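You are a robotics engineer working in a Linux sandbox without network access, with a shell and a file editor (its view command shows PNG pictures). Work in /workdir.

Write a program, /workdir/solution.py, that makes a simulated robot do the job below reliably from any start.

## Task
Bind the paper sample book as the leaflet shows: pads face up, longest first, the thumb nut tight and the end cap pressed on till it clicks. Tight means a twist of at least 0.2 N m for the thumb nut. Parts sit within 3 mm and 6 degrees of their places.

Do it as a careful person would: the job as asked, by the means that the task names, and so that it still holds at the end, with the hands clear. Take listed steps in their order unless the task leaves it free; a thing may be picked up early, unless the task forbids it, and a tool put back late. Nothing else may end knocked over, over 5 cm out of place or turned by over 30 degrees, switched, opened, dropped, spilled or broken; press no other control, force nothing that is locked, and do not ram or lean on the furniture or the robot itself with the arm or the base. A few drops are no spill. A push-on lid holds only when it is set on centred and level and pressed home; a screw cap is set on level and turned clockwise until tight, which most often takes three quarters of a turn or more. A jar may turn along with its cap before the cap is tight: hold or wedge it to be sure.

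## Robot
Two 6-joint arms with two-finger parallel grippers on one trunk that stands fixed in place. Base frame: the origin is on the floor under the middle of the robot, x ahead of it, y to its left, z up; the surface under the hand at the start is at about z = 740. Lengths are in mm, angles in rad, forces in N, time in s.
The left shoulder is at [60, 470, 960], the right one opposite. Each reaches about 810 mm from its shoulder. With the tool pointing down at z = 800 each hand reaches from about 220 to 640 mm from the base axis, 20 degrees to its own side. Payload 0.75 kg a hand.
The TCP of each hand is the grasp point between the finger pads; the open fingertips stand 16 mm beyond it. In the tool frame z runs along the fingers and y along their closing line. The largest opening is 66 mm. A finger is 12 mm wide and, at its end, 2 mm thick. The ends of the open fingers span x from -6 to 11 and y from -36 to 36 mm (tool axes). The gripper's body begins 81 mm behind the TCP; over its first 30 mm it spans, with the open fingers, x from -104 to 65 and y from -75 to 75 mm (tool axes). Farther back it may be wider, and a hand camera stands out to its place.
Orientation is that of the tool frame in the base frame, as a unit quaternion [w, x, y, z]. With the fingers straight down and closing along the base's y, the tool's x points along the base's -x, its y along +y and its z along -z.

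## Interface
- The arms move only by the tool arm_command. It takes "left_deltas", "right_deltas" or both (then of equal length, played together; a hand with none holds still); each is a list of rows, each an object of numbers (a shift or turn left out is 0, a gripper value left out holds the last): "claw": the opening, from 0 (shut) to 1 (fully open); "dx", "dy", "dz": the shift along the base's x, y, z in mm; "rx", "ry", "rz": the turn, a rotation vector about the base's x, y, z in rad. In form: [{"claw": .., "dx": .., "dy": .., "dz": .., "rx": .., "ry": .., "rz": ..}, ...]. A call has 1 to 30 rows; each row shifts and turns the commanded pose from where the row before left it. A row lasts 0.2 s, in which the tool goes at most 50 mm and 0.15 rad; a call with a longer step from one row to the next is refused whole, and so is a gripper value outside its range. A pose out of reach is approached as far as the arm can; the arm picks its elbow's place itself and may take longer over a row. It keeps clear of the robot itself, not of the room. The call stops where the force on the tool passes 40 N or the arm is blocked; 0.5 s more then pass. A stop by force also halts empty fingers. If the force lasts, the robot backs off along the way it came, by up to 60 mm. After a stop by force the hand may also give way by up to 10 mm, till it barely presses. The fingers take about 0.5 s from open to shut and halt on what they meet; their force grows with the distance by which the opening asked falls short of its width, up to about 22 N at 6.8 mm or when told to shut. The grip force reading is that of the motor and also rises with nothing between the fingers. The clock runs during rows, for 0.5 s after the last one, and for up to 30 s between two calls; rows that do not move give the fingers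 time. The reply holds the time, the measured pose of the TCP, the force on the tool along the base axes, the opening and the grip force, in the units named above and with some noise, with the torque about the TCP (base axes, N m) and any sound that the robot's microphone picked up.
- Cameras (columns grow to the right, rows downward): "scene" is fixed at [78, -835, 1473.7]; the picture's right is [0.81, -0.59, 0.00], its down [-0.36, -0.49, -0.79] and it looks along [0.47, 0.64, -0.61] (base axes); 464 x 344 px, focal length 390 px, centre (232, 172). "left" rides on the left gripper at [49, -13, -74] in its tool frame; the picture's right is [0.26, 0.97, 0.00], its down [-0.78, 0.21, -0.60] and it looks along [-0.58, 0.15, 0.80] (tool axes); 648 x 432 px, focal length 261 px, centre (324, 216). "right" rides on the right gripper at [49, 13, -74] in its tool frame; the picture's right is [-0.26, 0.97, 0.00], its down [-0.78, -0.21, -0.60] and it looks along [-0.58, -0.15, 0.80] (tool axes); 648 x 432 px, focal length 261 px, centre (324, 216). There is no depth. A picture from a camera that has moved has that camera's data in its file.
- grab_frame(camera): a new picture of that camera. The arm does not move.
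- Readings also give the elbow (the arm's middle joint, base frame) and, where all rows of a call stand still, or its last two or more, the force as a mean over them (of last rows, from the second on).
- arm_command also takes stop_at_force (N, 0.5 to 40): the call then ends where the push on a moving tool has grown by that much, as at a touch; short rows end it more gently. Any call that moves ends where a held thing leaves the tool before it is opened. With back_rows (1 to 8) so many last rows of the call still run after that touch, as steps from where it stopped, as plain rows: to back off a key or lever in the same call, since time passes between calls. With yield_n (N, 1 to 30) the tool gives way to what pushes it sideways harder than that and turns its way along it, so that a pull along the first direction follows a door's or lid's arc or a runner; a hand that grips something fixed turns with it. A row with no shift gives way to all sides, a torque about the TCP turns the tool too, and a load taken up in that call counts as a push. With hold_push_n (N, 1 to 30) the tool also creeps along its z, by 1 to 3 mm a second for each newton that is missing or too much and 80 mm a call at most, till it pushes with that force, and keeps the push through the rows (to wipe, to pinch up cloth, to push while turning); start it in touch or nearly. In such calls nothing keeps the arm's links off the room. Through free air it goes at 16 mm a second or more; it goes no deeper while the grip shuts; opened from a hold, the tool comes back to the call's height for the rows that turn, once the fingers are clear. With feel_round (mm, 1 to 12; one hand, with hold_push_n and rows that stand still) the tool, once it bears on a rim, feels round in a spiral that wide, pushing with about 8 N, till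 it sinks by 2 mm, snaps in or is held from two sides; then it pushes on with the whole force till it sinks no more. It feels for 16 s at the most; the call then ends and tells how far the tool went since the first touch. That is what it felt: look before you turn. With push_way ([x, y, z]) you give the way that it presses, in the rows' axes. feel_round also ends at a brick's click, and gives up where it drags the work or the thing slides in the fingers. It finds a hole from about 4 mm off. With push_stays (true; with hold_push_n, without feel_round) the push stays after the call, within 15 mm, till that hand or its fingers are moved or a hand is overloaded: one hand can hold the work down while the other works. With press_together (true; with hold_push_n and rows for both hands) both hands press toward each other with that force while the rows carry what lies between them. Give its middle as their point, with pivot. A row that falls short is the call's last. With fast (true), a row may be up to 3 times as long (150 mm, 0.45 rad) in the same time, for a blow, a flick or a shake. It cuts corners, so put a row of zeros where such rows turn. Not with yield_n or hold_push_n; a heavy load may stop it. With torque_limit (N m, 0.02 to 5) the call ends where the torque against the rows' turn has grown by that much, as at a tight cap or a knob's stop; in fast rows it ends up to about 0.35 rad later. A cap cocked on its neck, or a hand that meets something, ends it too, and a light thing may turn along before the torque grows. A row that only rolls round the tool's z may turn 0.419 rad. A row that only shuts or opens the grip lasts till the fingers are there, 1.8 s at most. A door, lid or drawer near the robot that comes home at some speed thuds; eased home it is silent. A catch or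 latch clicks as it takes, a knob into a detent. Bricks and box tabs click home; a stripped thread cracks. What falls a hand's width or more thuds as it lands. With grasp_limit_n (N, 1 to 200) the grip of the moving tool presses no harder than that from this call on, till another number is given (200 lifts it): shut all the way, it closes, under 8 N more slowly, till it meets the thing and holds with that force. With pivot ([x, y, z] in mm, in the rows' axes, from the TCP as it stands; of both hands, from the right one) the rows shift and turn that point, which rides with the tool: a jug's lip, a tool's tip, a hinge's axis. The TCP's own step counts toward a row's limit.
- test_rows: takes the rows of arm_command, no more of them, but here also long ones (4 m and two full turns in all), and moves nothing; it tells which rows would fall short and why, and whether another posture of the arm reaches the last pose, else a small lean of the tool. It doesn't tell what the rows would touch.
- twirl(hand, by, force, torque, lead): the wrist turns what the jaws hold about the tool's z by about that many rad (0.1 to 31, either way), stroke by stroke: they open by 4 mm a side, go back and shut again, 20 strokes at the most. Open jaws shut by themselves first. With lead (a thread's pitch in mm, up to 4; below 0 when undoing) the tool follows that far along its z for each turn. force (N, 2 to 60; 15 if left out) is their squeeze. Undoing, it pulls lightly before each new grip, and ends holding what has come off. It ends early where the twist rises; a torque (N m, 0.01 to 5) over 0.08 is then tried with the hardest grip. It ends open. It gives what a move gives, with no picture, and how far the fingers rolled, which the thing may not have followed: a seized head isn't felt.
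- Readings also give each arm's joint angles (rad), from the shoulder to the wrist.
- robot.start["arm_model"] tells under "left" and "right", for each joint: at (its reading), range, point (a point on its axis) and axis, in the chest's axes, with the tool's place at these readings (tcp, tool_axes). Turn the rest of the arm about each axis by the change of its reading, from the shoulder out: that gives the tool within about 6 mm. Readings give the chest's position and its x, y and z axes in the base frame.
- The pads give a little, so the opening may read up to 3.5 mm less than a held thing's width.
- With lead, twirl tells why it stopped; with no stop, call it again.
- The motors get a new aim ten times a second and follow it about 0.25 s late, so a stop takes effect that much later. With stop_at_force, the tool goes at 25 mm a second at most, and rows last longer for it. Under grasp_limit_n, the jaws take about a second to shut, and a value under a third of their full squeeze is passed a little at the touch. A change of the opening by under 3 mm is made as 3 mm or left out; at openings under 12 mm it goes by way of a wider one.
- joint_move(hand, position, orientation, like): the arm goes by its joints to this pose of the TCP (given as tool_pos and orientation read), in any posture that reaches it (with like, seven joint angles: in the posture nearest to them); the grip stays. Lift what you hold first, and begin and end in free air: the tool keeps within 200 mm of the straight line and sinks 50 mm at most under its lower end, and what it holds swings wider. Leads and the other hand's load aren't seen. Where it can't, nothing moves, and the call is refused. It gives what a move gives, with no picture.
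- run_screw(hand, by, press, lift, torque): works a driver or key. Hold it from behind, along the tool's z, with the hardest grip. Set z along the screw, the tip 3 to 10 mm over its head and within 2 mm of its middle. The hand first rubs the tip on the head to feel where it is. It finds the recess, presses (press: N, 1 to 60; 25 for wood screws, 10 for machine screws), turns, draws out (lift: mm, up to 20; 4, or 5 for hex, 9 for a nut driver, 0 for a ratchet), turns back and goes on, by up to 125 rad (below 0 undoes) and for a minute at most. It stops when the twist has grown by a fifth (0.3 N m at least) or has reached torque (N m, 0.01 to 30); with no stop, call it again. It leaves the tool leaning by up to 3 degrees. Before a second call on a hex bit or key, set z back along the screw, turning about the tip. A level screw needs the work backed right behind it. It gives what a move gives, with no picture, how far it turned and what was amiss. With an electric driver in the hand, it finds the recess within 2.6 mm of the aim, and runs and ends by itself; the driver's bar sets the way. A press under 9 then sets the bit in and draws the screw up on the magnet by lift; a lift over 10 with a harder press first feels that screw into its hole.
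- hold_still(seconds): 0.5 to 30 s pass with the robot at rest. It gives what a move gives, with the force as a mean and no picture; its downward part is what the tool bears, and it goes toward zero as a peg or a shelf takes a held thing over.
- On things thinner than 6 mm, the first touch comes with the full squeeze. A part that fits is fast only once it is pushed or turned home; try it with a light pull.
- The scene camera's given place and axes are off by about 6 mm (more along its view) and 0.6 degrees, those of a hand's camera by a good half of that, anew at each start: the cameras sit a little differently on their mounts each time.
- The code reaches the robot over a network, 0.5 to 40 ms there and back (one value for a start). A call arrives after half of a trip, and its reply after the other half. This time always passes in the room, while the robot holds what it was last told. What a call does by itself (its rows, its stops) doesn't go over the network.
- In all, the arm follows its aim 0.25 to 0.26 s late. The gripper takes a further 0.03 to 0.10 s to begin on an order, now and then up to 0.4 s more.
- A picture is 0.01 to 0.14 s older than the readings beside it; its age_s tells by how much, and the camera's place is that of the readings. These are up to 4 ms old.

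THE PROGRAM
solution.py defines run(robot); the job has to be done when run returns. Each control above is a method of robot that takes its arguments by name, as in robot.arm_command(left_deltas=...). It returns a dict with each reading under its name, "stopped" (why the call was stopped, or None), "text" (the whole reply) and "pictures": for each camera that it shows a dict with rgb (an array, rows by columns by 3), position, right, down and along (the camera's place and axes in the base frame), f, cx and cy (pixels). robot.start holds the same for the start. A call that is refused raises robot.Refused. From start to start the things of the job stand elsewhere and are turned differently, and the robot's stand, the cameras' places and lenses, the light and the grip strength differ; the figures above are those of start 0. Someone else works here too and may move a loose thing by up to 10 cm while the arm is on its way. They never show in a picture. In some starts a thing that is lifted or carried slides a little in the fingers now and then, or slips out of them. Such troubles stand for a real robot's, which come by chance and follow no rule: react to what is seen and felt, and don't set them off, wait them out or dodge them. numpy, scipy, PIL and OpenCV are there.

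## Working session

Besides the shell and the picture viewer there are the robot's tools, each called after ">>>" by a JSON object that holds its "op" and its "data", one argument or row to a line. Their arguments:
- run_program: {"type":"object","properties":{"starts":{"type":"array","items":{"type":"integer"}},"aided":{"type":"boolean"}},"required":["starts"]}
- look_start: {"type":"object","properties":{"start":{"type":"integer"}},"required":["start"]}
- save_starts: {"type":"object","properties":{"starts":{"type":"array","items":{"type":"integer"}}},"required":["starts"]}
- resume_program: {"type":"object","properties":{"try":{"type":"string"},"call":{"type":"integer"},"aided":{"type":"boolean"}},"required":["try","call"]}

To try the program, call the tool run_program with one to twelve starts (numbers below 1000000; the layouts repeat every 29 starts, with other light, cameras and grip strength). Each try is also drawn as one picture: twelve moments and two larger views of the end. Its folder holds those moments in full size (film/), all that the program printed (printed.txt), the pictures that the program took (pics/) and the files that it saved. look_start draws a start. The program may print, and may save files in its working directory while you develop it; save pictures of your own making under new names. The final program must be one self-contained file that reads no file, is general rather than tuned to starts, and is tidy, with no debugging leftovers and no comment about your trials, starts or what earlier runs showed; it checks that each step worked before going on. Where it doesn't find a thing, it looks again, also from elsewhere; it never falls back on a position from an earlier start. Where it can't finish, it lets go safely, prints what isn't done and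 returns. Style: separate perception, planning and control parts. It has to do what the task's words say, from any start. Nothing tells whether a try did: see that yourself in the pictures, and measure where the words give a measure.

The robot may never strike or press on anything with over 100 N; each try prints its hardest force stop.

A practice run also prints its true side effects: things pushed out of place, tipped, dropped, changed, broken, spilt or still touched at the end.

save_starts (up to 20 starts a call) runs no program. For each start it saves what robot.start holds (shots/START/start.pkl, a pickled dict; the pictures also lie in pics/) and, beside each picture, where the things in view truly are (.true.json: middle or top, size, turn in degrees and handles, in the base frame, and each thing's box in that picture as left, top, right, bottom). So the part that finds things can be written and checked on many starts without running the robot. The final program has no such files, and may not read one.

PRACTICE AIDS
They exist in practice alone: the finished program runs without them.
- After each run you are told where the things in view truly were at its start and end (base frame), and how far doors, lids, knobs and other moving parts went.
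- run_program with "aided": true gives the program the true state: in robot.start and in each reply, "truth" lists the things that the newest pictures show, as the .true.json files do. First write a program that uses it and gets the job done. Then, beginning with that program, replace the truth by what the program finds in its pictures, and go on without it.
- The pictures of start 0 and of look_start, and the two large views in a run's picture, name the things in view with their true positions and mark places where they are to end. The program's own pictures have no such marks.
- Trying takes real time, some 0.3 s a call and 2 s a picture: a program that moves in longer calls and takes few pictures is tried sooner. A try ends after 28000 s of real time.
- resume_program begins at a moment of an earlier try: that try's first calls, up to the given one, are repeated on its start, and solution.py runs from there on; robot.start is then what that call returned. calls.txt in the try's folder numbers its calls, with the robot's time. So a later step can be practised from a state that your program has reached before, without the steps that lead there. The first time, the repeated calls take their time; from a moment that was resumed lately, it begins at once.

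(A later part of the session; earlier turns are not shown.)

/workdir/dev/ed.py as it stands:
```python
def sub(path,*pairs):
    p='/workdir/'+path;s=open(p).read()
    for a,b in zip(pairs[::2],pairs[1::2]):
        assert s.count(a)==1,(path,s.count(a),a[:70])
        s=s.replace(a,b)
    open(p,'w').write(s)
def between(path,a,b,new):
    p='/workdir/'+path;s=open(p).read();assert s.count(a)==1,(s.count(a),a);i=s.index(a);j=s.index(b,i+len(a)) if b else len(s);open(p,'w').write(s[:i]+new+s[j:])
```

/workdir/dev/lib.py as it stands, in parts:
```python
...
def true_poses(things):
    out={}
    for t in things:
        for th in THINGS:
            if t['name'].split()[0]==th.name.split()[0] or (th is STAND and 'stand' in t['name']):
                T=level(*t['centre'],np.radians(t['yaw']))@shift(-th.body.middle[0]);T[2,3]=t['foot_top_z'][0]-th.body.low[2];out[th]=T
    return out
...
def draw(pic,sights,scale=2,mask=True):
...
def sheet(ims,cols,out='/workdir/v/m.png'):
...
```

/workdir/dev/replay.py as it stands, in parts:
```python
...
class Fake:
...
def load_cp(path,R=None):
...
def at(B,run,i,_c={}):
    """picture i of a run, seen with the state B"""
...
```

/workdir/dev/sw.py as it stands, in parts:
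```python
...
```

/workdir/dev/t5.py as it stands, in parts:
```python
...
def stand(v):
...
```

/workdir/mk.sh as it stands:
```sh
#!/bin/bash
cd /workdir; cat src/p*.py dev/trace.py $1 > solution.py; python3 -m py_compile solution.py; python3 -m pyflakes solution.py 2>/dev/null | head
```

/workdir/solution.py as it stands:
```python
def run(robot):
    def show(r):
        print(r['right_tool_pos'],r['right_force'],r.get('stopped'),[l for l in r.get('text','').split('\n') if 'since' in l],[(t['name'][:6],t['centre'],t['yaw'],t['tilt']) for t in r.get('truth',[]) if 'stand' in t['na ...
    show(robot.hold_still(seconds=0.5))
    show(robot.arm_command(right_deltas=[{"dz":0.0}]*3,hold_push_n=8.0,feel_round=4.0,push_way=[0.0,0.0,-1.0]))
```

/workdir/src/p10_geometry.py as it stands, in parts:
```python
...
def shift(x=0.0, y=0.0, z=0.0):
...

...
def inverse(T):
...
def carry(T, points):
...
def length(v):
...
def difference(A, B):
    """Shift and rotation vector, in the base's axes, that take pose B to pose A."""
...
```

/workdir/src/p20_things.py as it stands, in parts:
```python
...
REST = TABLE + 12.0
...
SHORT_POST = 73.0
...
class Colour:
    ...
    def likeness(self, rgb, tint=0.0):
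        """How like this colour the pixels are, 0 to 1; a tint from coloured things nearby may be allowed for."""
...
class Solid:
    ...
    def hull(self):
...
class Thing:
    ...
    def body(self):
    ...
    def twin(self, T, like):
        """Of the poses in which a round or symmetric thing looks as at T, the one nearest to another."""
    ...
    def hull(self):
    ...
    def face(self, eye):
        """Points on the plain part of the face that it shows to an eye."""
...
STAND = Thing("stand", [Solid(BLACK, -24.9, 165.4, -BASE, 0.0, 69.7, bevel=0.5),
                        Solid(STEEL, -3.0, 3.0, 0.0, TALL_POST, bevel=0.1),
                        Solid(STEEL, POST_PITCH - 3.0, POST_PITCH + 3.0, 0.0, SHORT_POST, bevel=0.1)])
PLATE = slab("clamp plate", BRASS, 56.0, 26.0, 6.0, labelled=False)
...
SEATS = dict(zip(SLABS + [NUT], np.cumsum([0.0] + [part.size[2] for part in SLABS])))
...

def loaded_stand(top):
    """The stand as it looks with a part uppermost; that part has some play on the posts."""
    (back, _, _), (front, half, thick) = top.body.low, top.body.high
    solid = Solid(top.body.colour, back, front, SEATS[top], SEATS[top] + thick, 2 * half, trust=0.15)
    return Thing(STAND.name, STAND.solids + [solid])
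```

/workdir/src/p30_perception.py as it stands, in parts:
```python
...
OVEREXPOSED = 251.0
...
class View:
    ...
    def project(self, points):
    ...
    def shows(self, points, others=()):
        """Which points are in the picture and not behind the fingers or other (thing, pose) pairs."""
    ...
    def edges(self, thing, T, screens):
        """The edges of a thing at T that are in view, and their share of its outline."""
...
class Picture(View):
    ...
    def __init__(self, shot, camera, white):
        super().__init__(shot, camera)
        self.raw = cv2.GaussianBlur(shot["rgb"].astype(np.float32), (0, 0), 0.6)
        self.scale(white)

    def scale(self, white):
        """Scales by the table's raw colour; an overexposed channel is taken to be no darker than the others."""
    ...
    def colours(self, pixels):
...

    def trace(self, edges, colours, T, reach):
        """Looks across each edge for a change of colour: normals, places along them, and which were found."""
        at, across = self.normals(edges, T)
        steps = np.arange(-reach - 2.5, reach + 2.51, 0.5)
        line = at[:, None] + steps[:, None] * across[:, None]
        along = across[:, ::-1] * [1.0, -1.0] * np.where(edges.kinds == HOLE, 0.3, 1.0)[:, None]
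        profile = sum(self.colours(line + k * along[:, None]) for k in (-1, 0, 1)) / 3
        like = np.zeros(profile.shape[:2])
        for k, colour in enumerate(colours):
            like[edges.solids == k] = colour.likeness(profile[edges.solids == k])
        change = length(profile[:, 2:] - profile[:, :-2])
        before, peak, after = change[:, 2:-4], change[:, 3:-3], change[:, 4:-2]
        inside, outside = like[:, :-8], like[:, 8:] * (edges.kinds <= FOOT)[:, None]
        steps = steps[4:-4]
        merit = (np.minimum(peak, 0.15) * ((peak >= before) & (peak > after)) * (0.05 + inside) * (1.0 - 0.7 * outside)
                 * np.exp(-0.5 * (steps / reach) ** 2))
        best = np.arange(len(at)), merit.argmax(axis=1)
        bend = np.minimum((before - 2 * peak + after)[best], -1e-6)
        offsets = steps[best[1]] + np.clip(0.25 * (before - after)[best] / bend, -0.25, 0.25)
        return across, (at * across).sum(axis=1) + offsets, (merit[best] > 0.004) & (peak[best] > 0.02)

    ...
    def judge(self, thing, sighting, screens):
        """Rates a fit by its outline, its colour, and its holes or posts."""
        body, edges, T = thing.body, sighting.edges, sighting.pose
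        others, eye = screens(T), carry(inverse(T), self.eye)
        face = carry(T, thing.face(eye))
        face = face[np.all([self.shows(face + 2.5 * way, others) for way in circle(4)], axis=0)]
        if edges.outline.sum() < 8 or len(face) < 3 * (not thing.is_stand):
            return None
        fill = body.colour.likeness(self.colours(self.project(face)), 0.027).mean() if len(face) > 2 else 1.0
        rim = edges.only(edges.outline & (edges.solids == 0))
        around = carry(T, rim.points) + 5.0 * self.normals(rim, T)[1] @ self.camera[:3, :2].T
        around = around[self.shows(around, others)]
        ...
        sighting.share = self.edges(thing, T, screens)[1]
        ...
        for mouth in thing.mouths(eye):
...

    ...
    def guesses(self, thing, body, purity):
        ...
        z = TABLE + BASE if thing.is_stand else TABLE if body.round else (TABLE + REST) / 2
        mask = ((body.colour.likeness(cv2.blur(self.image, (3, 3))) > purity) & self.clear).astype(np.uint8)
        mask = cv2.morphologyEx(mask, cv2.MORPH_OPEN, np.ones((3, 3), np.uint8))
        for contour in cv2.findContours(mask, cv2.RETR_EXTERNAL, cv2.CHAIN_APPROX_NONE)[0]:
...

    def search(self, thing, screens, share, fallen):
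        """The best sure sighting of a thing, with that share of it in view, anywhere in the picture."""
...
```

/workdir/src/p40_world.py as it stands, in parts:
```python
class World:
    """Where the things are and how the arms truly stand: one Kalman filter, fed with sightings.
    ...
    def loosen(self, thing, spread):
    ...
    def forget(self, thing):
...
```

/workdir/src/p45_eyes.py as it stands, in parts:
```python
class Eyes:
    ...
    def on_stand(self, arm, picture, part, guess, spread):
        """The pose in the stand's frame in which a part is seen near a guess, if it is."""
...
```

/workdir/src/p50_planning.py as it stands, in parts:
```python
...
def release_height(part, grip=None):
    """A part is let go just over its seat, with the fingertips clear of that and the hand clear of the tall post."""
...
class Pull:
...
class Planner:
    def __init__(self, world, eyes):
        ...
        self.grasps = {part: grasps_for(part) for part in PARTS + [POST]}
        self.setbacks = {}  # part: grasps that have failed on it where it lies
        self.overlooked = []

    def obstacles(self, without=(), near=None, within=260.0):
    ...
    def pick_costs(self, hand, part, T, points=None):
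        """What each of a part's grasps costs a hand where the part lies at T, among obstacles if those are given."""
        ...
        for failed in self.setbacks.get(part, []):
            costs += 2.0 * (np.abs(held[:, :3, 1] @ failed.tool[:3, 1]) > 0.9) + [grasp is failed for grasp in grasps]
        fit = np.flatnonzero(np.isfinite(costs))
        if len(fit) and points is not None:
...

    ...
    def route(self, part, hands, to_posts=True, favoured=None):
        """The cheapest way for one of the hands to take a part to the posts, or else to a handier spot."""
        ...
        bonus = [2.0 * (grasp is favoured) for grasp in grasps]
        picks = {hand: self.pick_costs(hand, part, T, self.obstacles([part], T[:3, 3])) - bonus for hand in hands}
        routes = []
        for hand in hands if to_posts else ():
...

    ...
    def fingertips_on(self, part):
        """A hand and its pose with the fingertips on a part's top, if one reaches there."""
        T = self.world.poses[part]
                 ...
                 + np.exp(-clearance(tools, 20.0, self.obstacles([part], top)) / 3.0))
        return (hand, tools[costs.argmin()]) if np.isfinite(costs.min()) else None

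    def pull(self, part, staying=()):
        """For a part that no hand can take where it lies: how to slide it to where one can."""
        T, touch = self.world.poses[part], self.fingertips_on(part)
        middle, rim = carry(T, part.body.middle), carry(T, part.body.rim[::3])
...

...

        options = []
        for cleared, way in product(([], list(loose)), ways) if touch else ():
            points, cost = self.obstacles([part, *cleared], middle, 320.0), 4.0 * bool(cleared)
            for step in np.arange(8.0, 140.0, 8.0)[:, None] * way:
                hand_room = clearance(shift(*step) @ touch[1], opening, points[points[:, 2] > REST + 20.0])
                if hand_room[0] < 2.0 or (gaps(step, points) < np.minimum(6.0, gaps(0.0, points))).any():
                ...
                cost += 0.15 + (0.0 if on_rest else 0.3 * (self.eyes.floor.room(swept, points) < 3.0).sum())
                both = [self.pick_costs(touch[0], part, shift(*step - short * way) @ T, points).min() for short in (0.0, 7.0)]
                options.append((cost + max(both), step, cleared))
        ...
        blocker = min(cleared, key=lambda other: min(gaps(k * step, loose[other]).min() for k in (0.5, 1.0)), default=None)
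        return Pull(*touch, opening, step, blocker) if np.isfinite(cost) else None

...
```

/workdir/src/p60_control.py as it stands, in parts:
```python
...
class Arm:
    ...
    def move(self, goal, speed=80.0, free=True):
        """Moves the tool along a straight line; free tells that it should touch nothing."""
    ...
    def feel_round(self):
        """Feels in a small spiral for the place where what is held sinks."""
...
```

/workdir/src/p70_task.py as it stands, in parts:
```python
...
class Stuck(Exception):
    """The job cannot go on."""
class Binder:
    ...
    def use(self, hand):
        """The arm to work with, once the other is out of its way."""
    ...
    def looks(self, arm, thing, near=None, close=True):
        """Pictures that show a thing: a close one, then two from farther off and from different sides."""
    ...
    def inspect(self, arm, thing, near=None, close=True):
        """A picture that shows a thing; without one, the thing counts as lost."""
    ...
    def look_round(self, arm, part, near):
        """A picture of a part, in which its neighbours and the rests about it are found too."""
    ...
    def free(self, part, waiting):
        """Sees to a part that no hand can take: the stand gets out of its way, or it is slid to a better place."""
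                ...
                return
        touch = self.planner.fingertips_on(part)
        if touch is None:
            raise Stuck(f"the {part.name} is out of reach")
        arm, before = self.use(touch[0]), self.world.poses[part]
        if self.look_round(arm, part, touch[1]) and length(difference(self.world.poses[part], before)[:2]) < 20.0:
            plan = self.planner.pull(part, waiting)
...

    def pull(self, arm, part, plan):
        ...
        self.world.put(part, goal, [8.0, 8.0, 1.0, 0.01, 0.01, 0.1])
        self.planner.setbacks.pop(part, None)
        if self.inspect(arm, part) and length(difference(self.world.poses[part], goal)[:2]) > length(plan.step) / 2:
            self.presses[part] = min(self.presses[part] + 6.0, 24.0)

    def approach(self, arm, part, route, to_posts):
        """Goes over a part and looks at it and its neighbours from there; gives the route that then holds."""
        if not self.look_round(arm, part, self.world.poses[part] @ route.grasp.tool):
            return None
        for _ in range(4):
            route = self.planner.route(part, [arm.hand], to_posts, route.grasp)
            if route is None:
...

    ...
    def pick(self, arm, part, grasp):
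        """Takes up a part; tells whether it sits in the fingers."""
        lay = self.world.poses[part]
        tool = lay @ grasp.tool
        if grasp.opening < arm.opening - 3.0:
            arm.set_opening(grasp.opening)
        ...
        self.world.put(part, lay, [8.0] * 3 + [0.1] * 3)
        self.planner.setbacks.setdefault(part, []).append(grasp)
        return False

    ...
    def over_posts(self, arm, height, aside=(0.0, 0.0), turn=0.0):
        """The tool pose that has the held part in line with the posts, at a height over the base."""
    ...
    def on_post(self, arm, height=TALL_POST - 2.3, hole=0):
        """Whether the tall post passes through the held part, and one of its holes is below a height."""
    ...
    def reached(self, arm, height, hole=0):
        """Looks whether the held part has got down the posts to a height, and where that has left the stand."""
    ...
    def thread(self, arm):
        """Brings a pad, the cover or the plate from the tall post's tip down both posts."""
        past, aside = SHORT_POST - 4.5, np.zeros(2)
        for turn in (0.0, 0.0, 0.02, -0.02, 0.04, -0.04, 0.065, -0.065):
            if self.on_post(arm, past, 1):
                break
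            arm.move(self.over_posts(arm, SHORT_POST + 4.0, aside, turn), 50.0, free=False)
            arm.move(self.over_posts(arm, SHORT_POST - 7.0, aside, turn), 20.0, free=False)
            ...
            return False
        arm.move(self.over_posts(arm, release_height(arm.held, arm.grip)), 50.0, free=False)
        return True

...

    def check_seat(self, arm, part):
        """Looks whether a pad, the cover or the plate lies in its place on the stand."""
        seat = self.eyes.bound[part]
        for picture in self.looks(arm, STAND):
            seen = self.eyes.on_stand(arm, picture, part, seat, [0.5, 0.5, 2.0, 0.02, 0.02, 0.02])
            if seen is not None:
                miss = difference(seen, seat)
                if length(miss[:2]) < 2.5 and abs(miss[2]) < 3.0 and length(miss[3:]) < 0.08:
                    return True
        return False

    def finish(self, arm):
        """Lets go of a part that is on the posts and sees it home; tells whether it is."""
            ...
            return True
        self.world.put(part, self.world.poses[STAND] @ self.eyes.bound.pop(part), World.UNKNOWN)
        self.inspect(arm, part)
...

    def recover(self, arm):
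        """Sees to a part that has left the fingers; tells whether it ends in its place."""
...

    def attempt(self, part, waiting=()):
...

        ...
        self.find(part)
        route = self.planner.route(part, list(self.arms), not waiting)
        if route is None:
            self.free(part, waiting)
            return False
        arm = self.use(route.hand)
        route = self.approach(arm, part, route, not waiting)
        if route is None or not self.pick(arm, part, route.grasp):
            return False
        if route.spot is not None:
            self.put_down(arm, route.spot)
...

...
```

>>> {"op": "resume_program", "data": {
  "try": "030_start30",
  "call": 125,
  "aided": true
}}

```text
start 30: the program ran to its end; ended at 161 s after 2 calls; force stops 0; side effects: sw base is still touched; sw white is still touched; picture: runs/036_start30/film.png
truly, at the start (base frame, mm): sample book stand middle [456.0, -201.0, 797.0], turned 174.0 degrees; white sample pad middle [521.0, 17.0, 755.0], turned -79.0 degrees; pink sample pad middle [662.0, -407.0, 755.0], turned -94.0 degrees; yellow sample pad middle [492.0, -407.0, 755.0], turned -88.0 degrees; blue sample pad middle [605.0, 28.0, 755.0], turned -84.0 degrees; green sample pad middle [437.0, 5.0, 755.0], turned -79.0 degrees; orange sample pad middle [577.0, -407.0, 755.0], turned -94.0 degrees; purple sample pad middle [388.0, 202.0, 755.0], turned -74.0 degrees; cream sample pad middle [458.0, -584.0, 755.0], turned -111.0 degrees; red sample pad middle [553.0, 243.0, 755.0], turned -73.0 degrees; cover board middle [470.0, 223.0, 754.0], turned -73.0 degrees; clamp plate middle [386.0, -427.0, 743.0], turned -142.0 degrees; thumb nut middle [645.0, 172.0,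 747.0], turned 82.0 degrees; slat rest middle [521.0, 17.0, 746.0], turned -82.0 degrees; slat rest middle [470.0, 223.0, 746.0], turned -76.0 degrees; slat rest middle [577.0, -407.0, 746.0], turned -90.0 degrees
truly, at the end (base frame, mm): sample book stand middle [396.0, -223.0, 797.0], turned -178.0 degrees; white sample pad middle [396.0, -223.0, 758.0], turned -178.0 degrees; pink sample pad middle [662.0, -407.0, 755.0], turned -94.0 degrees; yellow sample pad middle [492.0, -407.0, 755.0], turned -88.0 degrees; blue sample pad middle [605.0, 28.0, 755.0], turned -84.0 degrees; green sample pad middle [437.0, 5.0, 755.0], turned -79.0 degrees; orange sample pad middle [577.0, -407.0, 755.0], turned -94.0 degrees; purple sample pad middle [388.0, 202.0, 755.0], turned -74.0 degrees; cream sample pad middle [458.0, -584.0, 755.0], turned -111.0 degrees; red sample pad middle [553.0, 243.0, 755.0], turned -73.0 degrees; cover board middle [470.0, 223.0, 754.0], turned -73.0 degrees; thumb nut middle [645.0, 172.0, 747.0], turned 82.0 degrees; slat rest middle [577.0, -407.0, 746.0], turned -90.0 degrees; slat rest middle [521.0, 17.0, 746.0], turned -82.0 degrees; leaflet middle [833.0, -156.0, 873.0], turned -90.0 degrees; slat rest middle [539.0, -612.0, 746.0], turned -109.0 degrees
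[459.8, -215.8, 841.5] [-1.3, -0.6, 13.0] None [] [('sample', [396.0, -223.0, 797.0], -178.0, 0), ('white ', [396.0, -223.0, 830.0], -178.0, 1)] 149.8
[458.0, -216.4, 770.8] [5.4, 4.5, 2.1] stopped in row 3 (right hand): it sank and bears again, or is held from two sides; the commanded pose is now the measured one ['the right tool went since the first touch: [-1.0, -1.5, -70.7]'] [('sample', [396.0, -223.0, 797.0], -178.0, 0)] 161.0
```

>>> {"op": "resume_program", "data": {
  "try": "030_start57",
  "call": 267,
  "aided": true
}}

```text
start 57: the program ran to its end; ended at 350 s after 2 calls; force stops 0; side effects: sw green is still touched; picture: runs/037_start57/film.png
truly, at the start (base frame, mm): sample book stand middle [439.0, -171.0, 797.0], turned 170.0 degrees; white sample pad middle [502.0, 59.0, 755.0], turned -108.0 degrees; pink sample pad middle [676.0, -358.0, 755.0], turned -101.0 degrees; yellow sample pad middle [508.0, -338.0, 755.0], turned -95.0 degrees; blue sample pad middle [582.0, 28.0, 755.0], turned -113.0 degrees; green sample pad middle [423.0, 89.0, 755.0], turned -108.0 degrees; orange sample pad middle [592.0, -348.0, 755.0], turned -101.0 degrees; purple sample pad middle [385.0, 295.0, 755.0], turned -107.0 degrees; cream sample pad middle [393.0, -507.0, 755.0], turned -104.0 degrees; red sample pad middle [546.0, 239.0, 755.0], turned -106.0 degrees; cover board middle [465.0, 267.0, 754.0], turned -106.0 degrees; clamp plate middle [321.0, -334.0, 743.0], turned 91.0 degrees; thumb nut middle [581.0, -128.0, 747.0], turned -96.0 degrees; end cap middle [416.0, -88.0, 748.0], turned 98.0 degrees; slat rest middle [502.0, 59.0, 746.0], turned -111.0 degrees; slat rest middle [465.0, 267.0, 746.0], turned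 -109.0 degrees
truly, at the end (base frame, mm): sample book stand middle [439.0, -171.0, 797.0], turned 170.0 degrees; white sample pad middle [439.0, -170.0, 758.0], turned 170.0 degrees; pink sample pad middle [445.0, -171.0, 765.0], turned 170.0 degrees; yellow sample pad middle [450.0, -171.0, 772.0], turned 168.0 degrees; blue sample pad middle [456.0, -174.0, 779.0], turned 171.0 degrees; green sample pad middle [460.0, -175.0, 786.0], turned 170.0 degrees; orange sample pad middle [592.0, -348.0, 755.0], turned -101.0 degrees; purple sample pad middle [385.0, 295.0, 755.0], turned -107.0 degrees; cream sample pad middle [393.0, -507.0, 755.0], turned -104.0 degrees; red sample pad middle [546.0, 239.0, 755.0], turned -106.0 degrees; cover board middle [465.0, 267.0, 754.0], turned -106.0 degrees; clamp plate middle [321.0, -334.0, 743.0], turned 91.0 degrees; thumb nut middle [581.0, -128.0, 747.0], turned -96.0 degrees; end cap middle [416.0, -88.0, 748.0], turned 98.0 degrees; slat rest middle [592.0, -348.0, 746.0], turned -97.0 degrees; slat rest middle [502.0, 59.0, 746.0], turned -111.0 degrees
[502.4, -182.0, 841.1] [-3.6, -0.5, 13.5] None [] [('sample', [439.0, -171.0, 797.0], 170.0, 0), ('green ', [461.0, -174.0, 830.0], 170.0, 1)] 339.8
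[500.5, -183.8, 797.6] [4.8, 4.4, 2.4] stopped in row 3 (right hand): it sank and bears again, or is held from two sides; the commanded pose is now the measured one ['the right tool went since the first touch: [-1.5, -1.2, -43.6]'] [('sample', [439.0, -171.0, 797.0], 170.0, 0)] 349.9
```

```bash
cd /workdir/dev; python3 - <<'E'
from ed import *
between('src/p70_task.py','        past, aside = SHORT_POST - 4.5','        arm.move(self.over_posts(arm, release_height','''        past = SHORT_POST - 4.5
        for turn in (0.0, 0.0, 0.03, -0.03, 0.065, -0.065):
            if self.on_post(arm, past, 1):
                break
            arm.move(self.over_posts(arm, SHORT_POST + 4.0, turn=turn), 50.0, free=False)
            arm.move(self.over_posts(arm, SHORT_POST - 7.0, turn=turn), 20.0, free=False)
            if not self.reached(arm, past, 1) and self.on_post(arm, SHORT_POST + 4.0):
                arm.feel_round()
                self.reached(arm, past, 1)
            if not self.on_post(arm):
                return False
        if not self.on_post(arm, past + 2.2, 1):
            return False
''')
sub('src/p70_task.py','''            if self.on_post(arm, past, 1):
                break
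            arm.move(self.over_posts(arm, SHORT_POST + 4.0, turn''','''            if self.on_post(arm, past, 1):
                break
            arm.move(self.over_posts(arm, SHORT_POST + 4.0, turn''')
between('src/p70_task.py','    def check_seat(self','    def finish(self','''    def check_seat(self, arm, part):
        """Looks whether a pad, the cover or the plate lies in its place on the stand."""
        for picture in self.looks(arm, STAND):
            seen = self.eyes.on_stand(arm, picture, part, self.eyes.bound[part], [0.5, 0.5, 2.0, 0.02, 0.02, 0.02])
            if seen is not None and in_place(part, seen):
                return True
        return False

''')
between('src/p70_task.py','        self.world.put(part, self.world.poses[STAND] @ self.eyes.bound.pop(part)','    def recover(self','''        stand, seat = self.world.poses[STAND], self.eyes.bound.pop(part)
        self.world.put(part, stand @ seat, World.UNKNOWN)
        if self.inspect(arm, part) and not part.body.round and in_place(part, inverse(stand) @ self.world.poses[part]):
            self.world.forget(part)
            self.eyes.bound[part] = seat
        return part in self.eyes.bound

''')
sub('src/p20_things.py','''def loaded_stand(top):''','''def in_place(part, T):
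    """Whether a pad, the cover or the plate at a pose in the stand's frame lies on its seat."""
    seat = shift(z=SEATS[part])
    miss = difference(part.twin(T, seat) if part is PLATE else T, seat)
    return length(miss[:2]) < 2.5 and abs(miss[2]) < 3.0 and length(miss[3:]) < 0.08


def loaded_stand(top):''')
sub('src/p70_task.py','''        tool = lay @ grasp.tool
        if grasp.opening''','''        on_another = carry(lay, part.hull())[:, 2].min() > REST + 5.0
        tool = shift(z=2.5 * on_another) @ lay @ grasp.tool
        if grasp.opening''',
'''        touch = self.planner.fingertips_on(part)
        if touch is None:
            raise Stuck(f"the {part.name} is out of reach")
        arm, before = self.use(touch[0]), self.world.poses[part]
        if self.look_round(arm, part, touch[1]) and''','''        hand, touch = self.planner.fingertips_on(part)
        arm, before = self.use(hand), self.world.poses[part]
        self.world.loosen(part, [5.0] * 3 + [0.1] * 3)
        if self.look_round(arm, part, touch) and''',
'''        if not self.look_round(arm, part, self.world.poses[part] @ route.grasp.tool):
            return None
''','''        if not self.look_round(arm, part, self.world.poses[part] @ route.grasp.tool):
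            self.planner.missed.append((arm.hand, part))
            return None
''')
sub('src/p50_planning.py','''"""A hand and its pose with the fingertips on a part's top, if one reaches there."""''','''"""The hand nearest to a part, and its pose with the fingertips on the part's top if it reaches there."""''',
'return (hand, tools[costs.argmin()]) if np.isfinite(costs.min()) else None','return hand, tools[costs.argmin()] if np.isfinite(costs.min()) else None',
'T, touch = self.world.poses[part], self.fingertips_on(part)','''T, (hand, touch) = self.world.poses[part], self.fingertips_on(part)
        if touch is None:
            return None''','ways) if touch else ():','ways):','shift(*step) @ touch[1]','shift(*step) @ touch','self.pick_costs(touch[0], part','self.pick_costs(hand, part','Pull(*touch,','Pull(hand, touch,',
'''        self.overlooked = []
''','''        self.missed = []  # (hand, part) for each time that a hand's camera has failed to find a part
        self.overlooked = []
''','''        picks = {hand: self.pick_costs(hand, part, T, self.obstacles([part], T[:3, 3])) - bonus for hand in hands}
''','''        points = self.obstacles([part], T[:3, 3])
        picks = {hand: self.pick_costs(hand, part, T, points) - bonus + 3.0 * self.missed.count((hand, part)) for hand in hands}
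''')
E
sed -n '/def thread/,/def slip_on/p' ../src/p70_task.py
```

```text
    def thread(self, arm):
        """Brings a pad, the cover or the plate from the tall post's tip down both posts."""
        past = SHORT_POST - 4.5
        for turn in (0.0, 0.0, 0.03, -0.03, 0.065, -0.065):
            if self.on_post(arm, past, 1):
                break
            arm.move(self.over_posts(arm, SHORT_POST + 4.0, turn=turn), 50.0, free=False)
            arm.move(self.over_posts(arm, SHORT_POST - 7.0, turn=turn), 20.0, free=False)
            if not self.reached(arm, past, 1) and self.on_post(arm, SHORT_POST + 4.0):
                arm.feel_round()
                self.reached(arm, past, 1)
            if not self.on_post(arm):
                return False
        if not self.on_post(arm, past + 2.2, 1):
            return False
        arm.move(self.over_posts(arm, release_height(arm.held, arm.grip)), 50.0, free=False)
        return True

    def slip_on(self, arm):
```

```bash
cd /workdir/dev; python3 - <<'E'
from ed import *
between('src/p70_task.py','        past = SHORT_POST - 4.5','    def slip_on','''        past, turns = SHORT_POST - 4.5, [0.0, 0.0, 0.03, -0.03, 0.065, -0.065]
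        through = self.on_post(arm, past, 1)
        while not through:
            if not (turns and self.on_post(arm)):
                return False
            turn = turns.pop(0)
            arm.move(self.over_posts(arm, SHORT_POST + 4.0, turn=turn), 50.0, free=False)
            arm.move(self.over_posts(arm, SHORT_POST - 7.0, turn=turn), 20.0, free=False)
            through = self.reached(arm, past, 1)
            if not through and self.on_post(arm, SHORT_POST + 4.0):
                arm.feel_round()
                through = self.reached(arm, past, 1)
        if arm.move(self.over_posts(arm, release_height(arm.held, arm.grip)), 50.0, free=False)[2] > 10.0:
            arm.feel_round()
        return True

''')
sub('src/p70_task.py','''            self.planner.missed.append((arm.hand, part))
''','','''                    self.planner.setbacks.pop(part, None)
                    return True
''','''                    return True
''','''        self.planner.setbacks.setdefault(part, []).append(grasp)
''','','''        route = self.planner.route(part, list(self.arms), not waiting)
        if route is None:
            self.free(part, waiting)
            return False
        arm = self.use(route.hand)
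        route = self.approach(arm, part, route, not waiting)
        if route is None or not self.pick(arm, part, route.grasp):
            return False
''','''        planned = self.planner.route(part, list(self.arms), not waiting)
        if planned is None:
            self.free(part, waiting)
            return False
        arm = self.use(planned.hand)
        route = self.approach(arm, part, planned, not waiting)
        if route is None or not self.pick(arm, part, route.grasp):
            self.planner.setbacks.setdefault(part, []).append(route or planned)
            return False
        self.planner.setbacks.pop(part, None)
''')
sub('src/p50_planning.py','''        self.missed = []  # (hand, part) for each time that a hand's camera has failed to find a part
''','','''        points = self.obstacles([part], T[:3, 3])
        picks = {hand: self.pick_costs(hand, part, T, points) - bonus + 3.0 * self.missed.count((hand, part)) for hand in hands}
''','''        picks = {hand: self.pick_costs(hand, part, T, self.obstacles([part], T[:3, 3])) - bonus for hand in hands}
''','# part: grasps that have failed','# part: routes that have failed',
'''            costs += 2.0 * (np.abs(held[:, :3, 1] @ failed.tool[:3, 1]) > 0.9) + [grasp is failed for grasp in grasps]
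''','''            alike = np.abs(held[:, :3, 1] @ failed.grasp.tool[:3, 1]) > 0.9
            costs += 2.0 * alike + 2.0 * (hand == failed.hand) + [grasp is failed.grasp for grasp in grasps]
''')
E
cat > k7.py <<'E'
"""survey of pictures of a run with fresh search: what is found, with the world state of the old sources"""
from replay import *
run,hand,ids=sys.argv[1],sys.argv[2],list(map(int,sys.argv[3].split(',')))
R=Fake(run);B=Binder(R);Bo=load_cp(f'{run}/cp_white.pkl');B.world.errors=Bo.world.errors
tr={}
for e in R.L[:60][::-1]:
    if isinstance(e[2],dict): tr.update(true_poses(e[2].get('truth',[])))
ims=[]
for i in ids:
    arm,p=at(B,run,i);out=[];ss=[]
    for th in THINGS:
        if th in tr and p.shows(carry(tr[th],th.body.rim)).mean()>.75:
            s=p.search(th,lambda T:[],.3,False);ss.append(s)
            if s: out.append(f'{th.name[:3]}:{s.score:.2f}/{s.spill:.2f}/{length((s.pose-tr[th])[:2,3]):.0f}')
            else:
                s=p.fit(th,tr[th],[8.]*3+[.03]*3,lambda T:[]);out.append(f'{th.name[:3]}:NONE({s.score:.2f}/{s.spill:.2f}/{s.marks:.2f})' if s else th.name[:3]+':--')
    print(i,p.white,*out);ims.append(draw(p,ss,1))
sheet(ims,3)
E
python3 k7.py 030_start33 right 20,23,26,29,32,35,38,41,44,47,50,53,56
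```

```text
20 [307.36 281.13 254.69] pin:0.88/0.04/5 thu:1.00/0.13/3 end:1.00/0.01/8
23 [300.43 280.16 254.17] pin:0.70/0.03/5 yel:0.76/0.01/3 blu:0.96/0.02/6 ora:NONE(0.37/0.02/1.00) thu:1.00/0.13/5 end:1.00/0.01/9
26 [301.47 281.22 254.75] sta:0.75/0.02/1 whi:NONE(0.66/0.07/1.00) yel:NONE(0.50/0.01/0.95) blu:0.94/0.02/6 ora:NONE(0.26/0.01/0.87) red:0.80/0.01/4 thu:1.00/0.15/7 end:1.00/0.00/8
29 [297.38 279.   254.56] sta:0.97/0.02/2 whi:NONE(0.54/0.06/0.00) gre:1.00/0.01/4 cre:NONE(0.27/0.08/0.53) red:0.91/0.01/8 cov:0.97/0.27/7 cla:0.70/0.16/31 thu:0.98/0.14/10 end:1.00/0.01/6
32 [294.14 274.93 254.83] sta:0.99/0.02/3 gre:0.96/0.01/7 pur:0.83/0.01/14 cla:NONE(0.63/0.17/1.00) thu:1.00/0.16/5 end:0.96/0.00/5
35 [305.64 284.16 254.72] pin:0.59/0.03/7 yel:0.83/0.01/3 ora:NONE(0.42/0.01/0.92) cre:NONE(0.29/0.07/0.84) cla:NONE(0.63/0.16/0.88)
38 [309.11 285.68 254.61] sta:1.00/0.03/2 pin:0.89/0.04/8 yel:0.60/0.01/2 ora:NONE(0.45/0.01/1.00) cre:NONE(0.27/0.07/1.00) cla:NONE(0.19/0.16/1.00)
41 [307.49 285.34 254.45] pin:0.84/0.04/11 yel:0.60/0.01/96 ora:NONE(0.27/0.01/0.99) cre:NONE(0.26/0.05/1.00) thu:1.00/0.13/7 end:1.00/0.01/14
44 [302.64 280.01 250.89] pin:0.93/0.03/8 ora:NONE(0.33/0.01/1.00) thu:1.00/0.13/5 end:1.00/0.01/14
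47 [295.07 270.61 244.2 ] pin:0.90/0.02/6
50 [302.64 281.13 254.61] whi:NONE(0.72/0.07/1.00)
53 [302.64 281.13 254.61] whi:NONE(0.68/0.08/1.00) blu:0.98/0.02/4 gre:1.00/0.01/3 pur:1.00/0.01/5 thu:1.00/0.12/3 end:1.00/0.01/14
56 [302.64 281.13 254.61] whi:NONE(0.47/0.07/1.00) blu:1.00/0.02/3 gre:0.87/0.01/4 red:0.81/0.01/6 cov:NONE(0.65/0.26/0.97)
```

```bash
cd /workdir/dev; cat >> k7.py <<'E'
for i in (35,38):
    arm,p=at(B,run,i)
    for th in SLABS[1:9]+[PLATE]:
        if th in tr and p.shows(carry(tr[th],th.body.rim)).mean()>.75:
            s=p.fit(th,tr[th],[8.]*3+[.03]*3,lambda T:[]);f=carry(s.pose,th.face(carry(inverse(s.pose),p.eye)));x=p.project(f[p.shows(f)]);c=np.median(p.colours(x),0)+.024;x=x.round().astype(int)
            print(i,th.name,np.median(p.raw[x[:,1],x[:,0]],0),c,np.log(c[:2]/c[1:]),(th.body.colour.red,th.body.colour.yellow),s.matched[s.edges.outline].mean())
E
python3 k7.py 030_start33 right 35
```

```text
35 [305.64 284.16 254.72] pin:0.58/0.03/7 yel:0.83/0.01/3 ora:NONE(0.43/0.01/0.94) cre:NONE(0.29/0.07/0.84) cla:NONE(0.63/0.16/0.88)
35 pink pad [254.86 219.27 236.64] [0.95 0.79 0.95] [ 0.18 -0.18] (0.28, -0.18) 0.6041666666666666
35 yellow pad [254.86 254.83 140.52] [0.92 0.92 0.58] [0.   0.47] (0.01, 0.64) 0.9741379310344828
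35 orange pad [254.89 206.85 101.02] [0.86 0.75 0.42] [0.13 0.58] (0.4, 0.64) 1.0
35 cream pad [254.89 254.88 240.64] [0.97 0.97 0.97] [0. 0.] (0.05, 0.155) 0.92
35 clamp plate [253.97 219.26  87.64] [0.86 0.79 0.39] [0.07 0.72] (0.26, 1.05) 1.0
38 pink pad [254.93 220.84 238.05] [0.96 0.8  0.96] [ 0.18 -0.18] (0.28, -0.18) 0.9513888888888888
38 yellow pad [254.89 254.86 149.21] [0.92 0.92 0.61] [0.   0.41] (0.01, 0.64) 1.0
38 orange pad [254.83 202.76  99.33] [0.85 0.73 0.41] [0.15 0.57] (0.4, 0.64) 0.956140350877193
38 cream pad [254.92 254.86 246.56] [0.99 0.99 0.99] [0. 0.] (0.05, 0.155) 0.87
38 clamp plate [254.86 254.43 132.82] [0.91 0.91 0.55] [0.   0.52] (0.26, 1.05) 1.0
```

```bash
cd /workdir/dev; python3 - <<'E'
from ed import *
sub('src/p30_perception.py','''        fill = body.colour.likeness(self.colours(self.project(face)), 0.027).mean() if len(face) > 2 else 1.0
''','''        fill = self.fill(body.colour, self.project(face)) if len(face) > 2 else 1.0
''','''    def trace(self, edges''','''    def fill(self, colour, pixels):
        """The share of some pixels that may well have a colour."""
        columns, rows = pixels.round().astype(int).T
        bleached = self.raw[rows, columns].max(axis=1) > OVEREXPOSED
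        return colour.likeness(self.colours(pixels), np.where(bleached, 0.09, 0.027)).mean()

    def trace(self, edges''')
E
python3 k7.py 030_start33 right 20,23,26,29,32,35,38,41,44,47,50,53,56 | grep -v "pad\|plate"; python3 sw.py 029 030
```

```text
20 [307.36 281.13 254.69] pin:0.88/0.04/5 thu:1.00/0.13/3 end:1.00/0.01/8
23 [300.43 280.16 254.17] pin:0.70/0.03/5 yel:0.99/0.01/3 blu:0.96/0.02/6 ora:NONE(0.88/0.02/1.00) thu:1.00/0.13/5 end:1.00/0.01/9
26 [301.47 281.22 254.75] sta:0.75/0.02/1 whi:NONE(0.68/0.07/1.00) yel:NONE(0.98/0.01/0.95) blu:0.94/0.02/6 ora:NONE(0.79/0.01/0.87) red:0.87/0.01/4 thu:1.00/0.15/7 end:1.00/0.00/8
29 [297.38 279.   254.56] sta:0.97/0.02/2 whi:NONE(0.56/0.06/0.00) gre:1.00/0.01/4 cre:NONE(0.80/0.08/0.53) red:0.96/0.01/8 cov:0.97/0.27/7 cla:0.70/0.16/31 thu:0.98/0.14/10 end:1.00/0.01/6
32 [294.14 274.93 254.83] sta:0.99/0.02/3 gre:0.96/0.01/7 pur:0.99/0.01/14 cla:NONE(0.64/0.17/1.00) thu:1.00/0.16/5 end:0.96/0.00/5
35 [305.64 284.16 254.72] pin:0.59/0.03/7 yel:0.90/0.01/3 ora:NONE(0.96/0.01/0.92) cre:NONE(0.90/0.07/0.84) cla:0.79/0.16/2
38 [309.11 285.68 254.61] sta:1.00/0.03/2 pin:0.89/0.04/8 yel:0.60/0.01/96 ora:NONE(0.95/0.01/1.00) cre:NONE(0.84/0.07/1.00) cla:NONE(0.39/0.16/1.00)
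41 [307.49 285.34 254.45] pin:0.84/0.04/11 yel:0.61/0.01/96 ora:NONE(0.79/0.01/0.99) cre:NONE(0.85/0.05/1.00) thu:1.00/0.13/7 end:1.00/0.01/14
44 [302.64 280.01 250.89] pin:0.93/0.03/8 ora:NONE(0.78/0.01/1.00) thu:1.00/0.13/5 end:1.00/0.01/14
47 [295.07 270.61 244.2 ] pin:0.90/0.02/6
50 [302.64 281.13 254.61] whi:NONE(0.75/0.07/1.00)
53 [302.64 281.13 254.61] whi:NONE(0.70/0.08/1.00) blu:0.98/0.02/4 gre:1.00/0.01/3 pur:1.00/0.01/5 thu:1.00/0.12/3 end:1.00/0.01/14
56 [302.64 281.13 254.61] whi:NONE(0.49/0.07/1.00) blu:1.00/0.02/3 gre:0.87/0.01/4 red:0.84/0.01/6 cov:NONE(0.65/0.26/0.97)
029_start10 [] [] 7.0
029_start13 [] [] 9.8
029_start23 [] [] 7.8
029_start24 [] [] 14.5
029_start25 [] [] 10.4
029_start26 [] [] 5.8
029_start28 [] [] 8.6
029_start29 [] [] 11.7
029_start32 [] [] 14.3
029_start35 [] [] 8.4
029_start37 [] [] 12.9
029_start40 [] [] 4.4
030_start28 [] [] 9.3
030_start30 [] [] 4.9
030_start31 [] [] 12.5
030_start33 [] ['orange pad', 'cream pad'] 5.9
030_start34 ['FALSE red pad #4', 'FALSE green pad #7', 'FALSE red pad #7', 'FALSE green pad #10', 'FALSE red pad #10', 'FALSE red pad #13', 'FALSE red pad #16', 'FALSE red pad #23', 'FALSE green pad #26', 'FALSE red pad #26', 'FALSE green pad #29'] [] 671.3
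030_start36 [] [] 4.2
030_start38 [] [] 4.7
030_start39 [] [] 6.7
030_start41 [] [] 21.9
030_start47 [] [] 8.0
030_start57 [] [] 9.7
030_start86 [] [] 8.9
```

```bash
cd /workdir/dev; python3 - <<'E'
from ed import *
sub('src/p30_perception.py','''        mask = ((body.colour.likeness(cv2.blur(self.image, (3, 3))) > purity) & self.clear).astype(np.uint8)
''','''        mask = ((body.colour.likeness(cv2.blur(self.image, (3, 3)), 0.05 * self.bleached) > purity) & self.clear).astype(np.uint8)
''','''        bleached = self.raw[rows, columns].max(axis=1) > OVEREXPOSED
        return colour.likeness(self.colours(pixels), np.where(bleached, 0.09, 0.027)).mean()
''','''        return colour.likeness(self.colours(pixels), 0.027 + 0.06 * self.bleached[rows, columns]).mean()
''','''        self.scale(white)

''','''        self.bleached = (self.raw.max(axis=2) > OVEREXPOSED) & (self.raw.min(axis=2) < OVEREXPOSED)
        self.scale(white)

''')
sub('dev/lib.py',"if t['name'].split()[0]==th.name.split()[0] or","if (t['name'].split()[0]==th.name.split()[0] and t['name'].split()[-1]==th.name.split()[-1]) or")
E
python3 k7.py 030_start33 right 20,23,26,29,32,35,38,41,44,47,50,53,56 | grep -v "pad\|plate"; python3 sw.py 030 | grep -v "\[\] \[\]"
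```

```text
20 [307.36 281.13 254.69] pin:0.89/0.04/7 thu:1.00/0.13/3 end:1.00/0.01/8
23 [300.43 280.16 254.17] pin:0.74/0.03/7 yel:0.99/0.01/2 blu:0.96/0.02/6 ora:0.91/0.02/2 thu:1.00/0.13/5 end:1.00/0.01/9
26 [301.47 281.22 254.75] sta:0.75/0.02/1 whi:NONE(0.66/0.07/1.00) yel:0.97/0.01/3 blu:0.95/0.02/6 ora:NONE(0.77/0.01/0.87) red:0.86/0.01/5 thu:1.00/0.15/7 end:1.00/0.00/8
29 [297.38 279.   254.56] sta:0.97/0.02/2 whi:NONE(0.54/0.06/0.00) gre:1.00/0.01/4 cre:NONE(0.80/0.08/0.53) red:0.96/0.01/8 cov:0.97/0.27/7 cla:0.68/0.16/30 thu:0.98/0.14/10 end:1.00/0.01/6
32 [294.14 274.93 254.83] sta:0.99/0.02/3 gre:0.96/0.01/7 pur:0.99/0.01/14 cla:NONE(0.64/0.17/1.00) thu:1.00/0.16/5 end:0.96/0.00/5
35 [305.64 284.16 254.72] pin:0.58/0.03/7 yel:0.90/0.01/3 ora:0.94/0.01/4 cre:NONE(0.90/0.07/0.84) cla:0.78/0.16/29
38 [309.11 285.68 254.61] sta:1.00/0.03/2 pin:0.90/0.04/9 yel:1.00/0.01/2 ora:0.92/0.01/4 cre:NONE(0.84/0.07/1.00) cla:NONE(0.38/0.16/1.00)
41 [307.49 285.34 254.45] pin:0.84/0.04/10 yel:0.93/0.01/2 ora:0.80/0.01/3 cre:NONE(0.33/0.05/1.00) thu:1.00/0.13/7 end:1.00/0.01/14
44 [302.64 280.01 250.89] pin:0.91/0.03/8 ora:0.82/0.01/6 thu:1.00/0.13/5 end:1.00/0.01/14
47 [295.07 270.61 244.2 ] pin:0.90/0.02/6
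50 [302.64 281.13 254.61] whi:NONE(0.75/0.07/1.00)
53 [302.64 281.13 254.61] whi:NONE(0.68/0.08/1.00) blu:0.98/0.02/4 gre:1.00/0.01/3 pur:1.00/0.01/5 thu:1.00/0.12/3 end:1.00/0.01/14
56 [302.64 281.13 254.61] whi:NONE(0.47/0.07/1.00) blu:0.99/0.02/3 gre:0.87/0.01/4 red:0.84/0.01/6 cov:NONE(0.65/0.26/0.97)
030_start33 [] ['cream pad'] 5.8
```

```bash
cd /workdir; ./mk.sh; python3 -m pyflakes <(cat src/p*.py); cp -r src old/src_038; rm -rf runs/02[0-7]_*
```

```text
python3.13: No module named pyflakes
```

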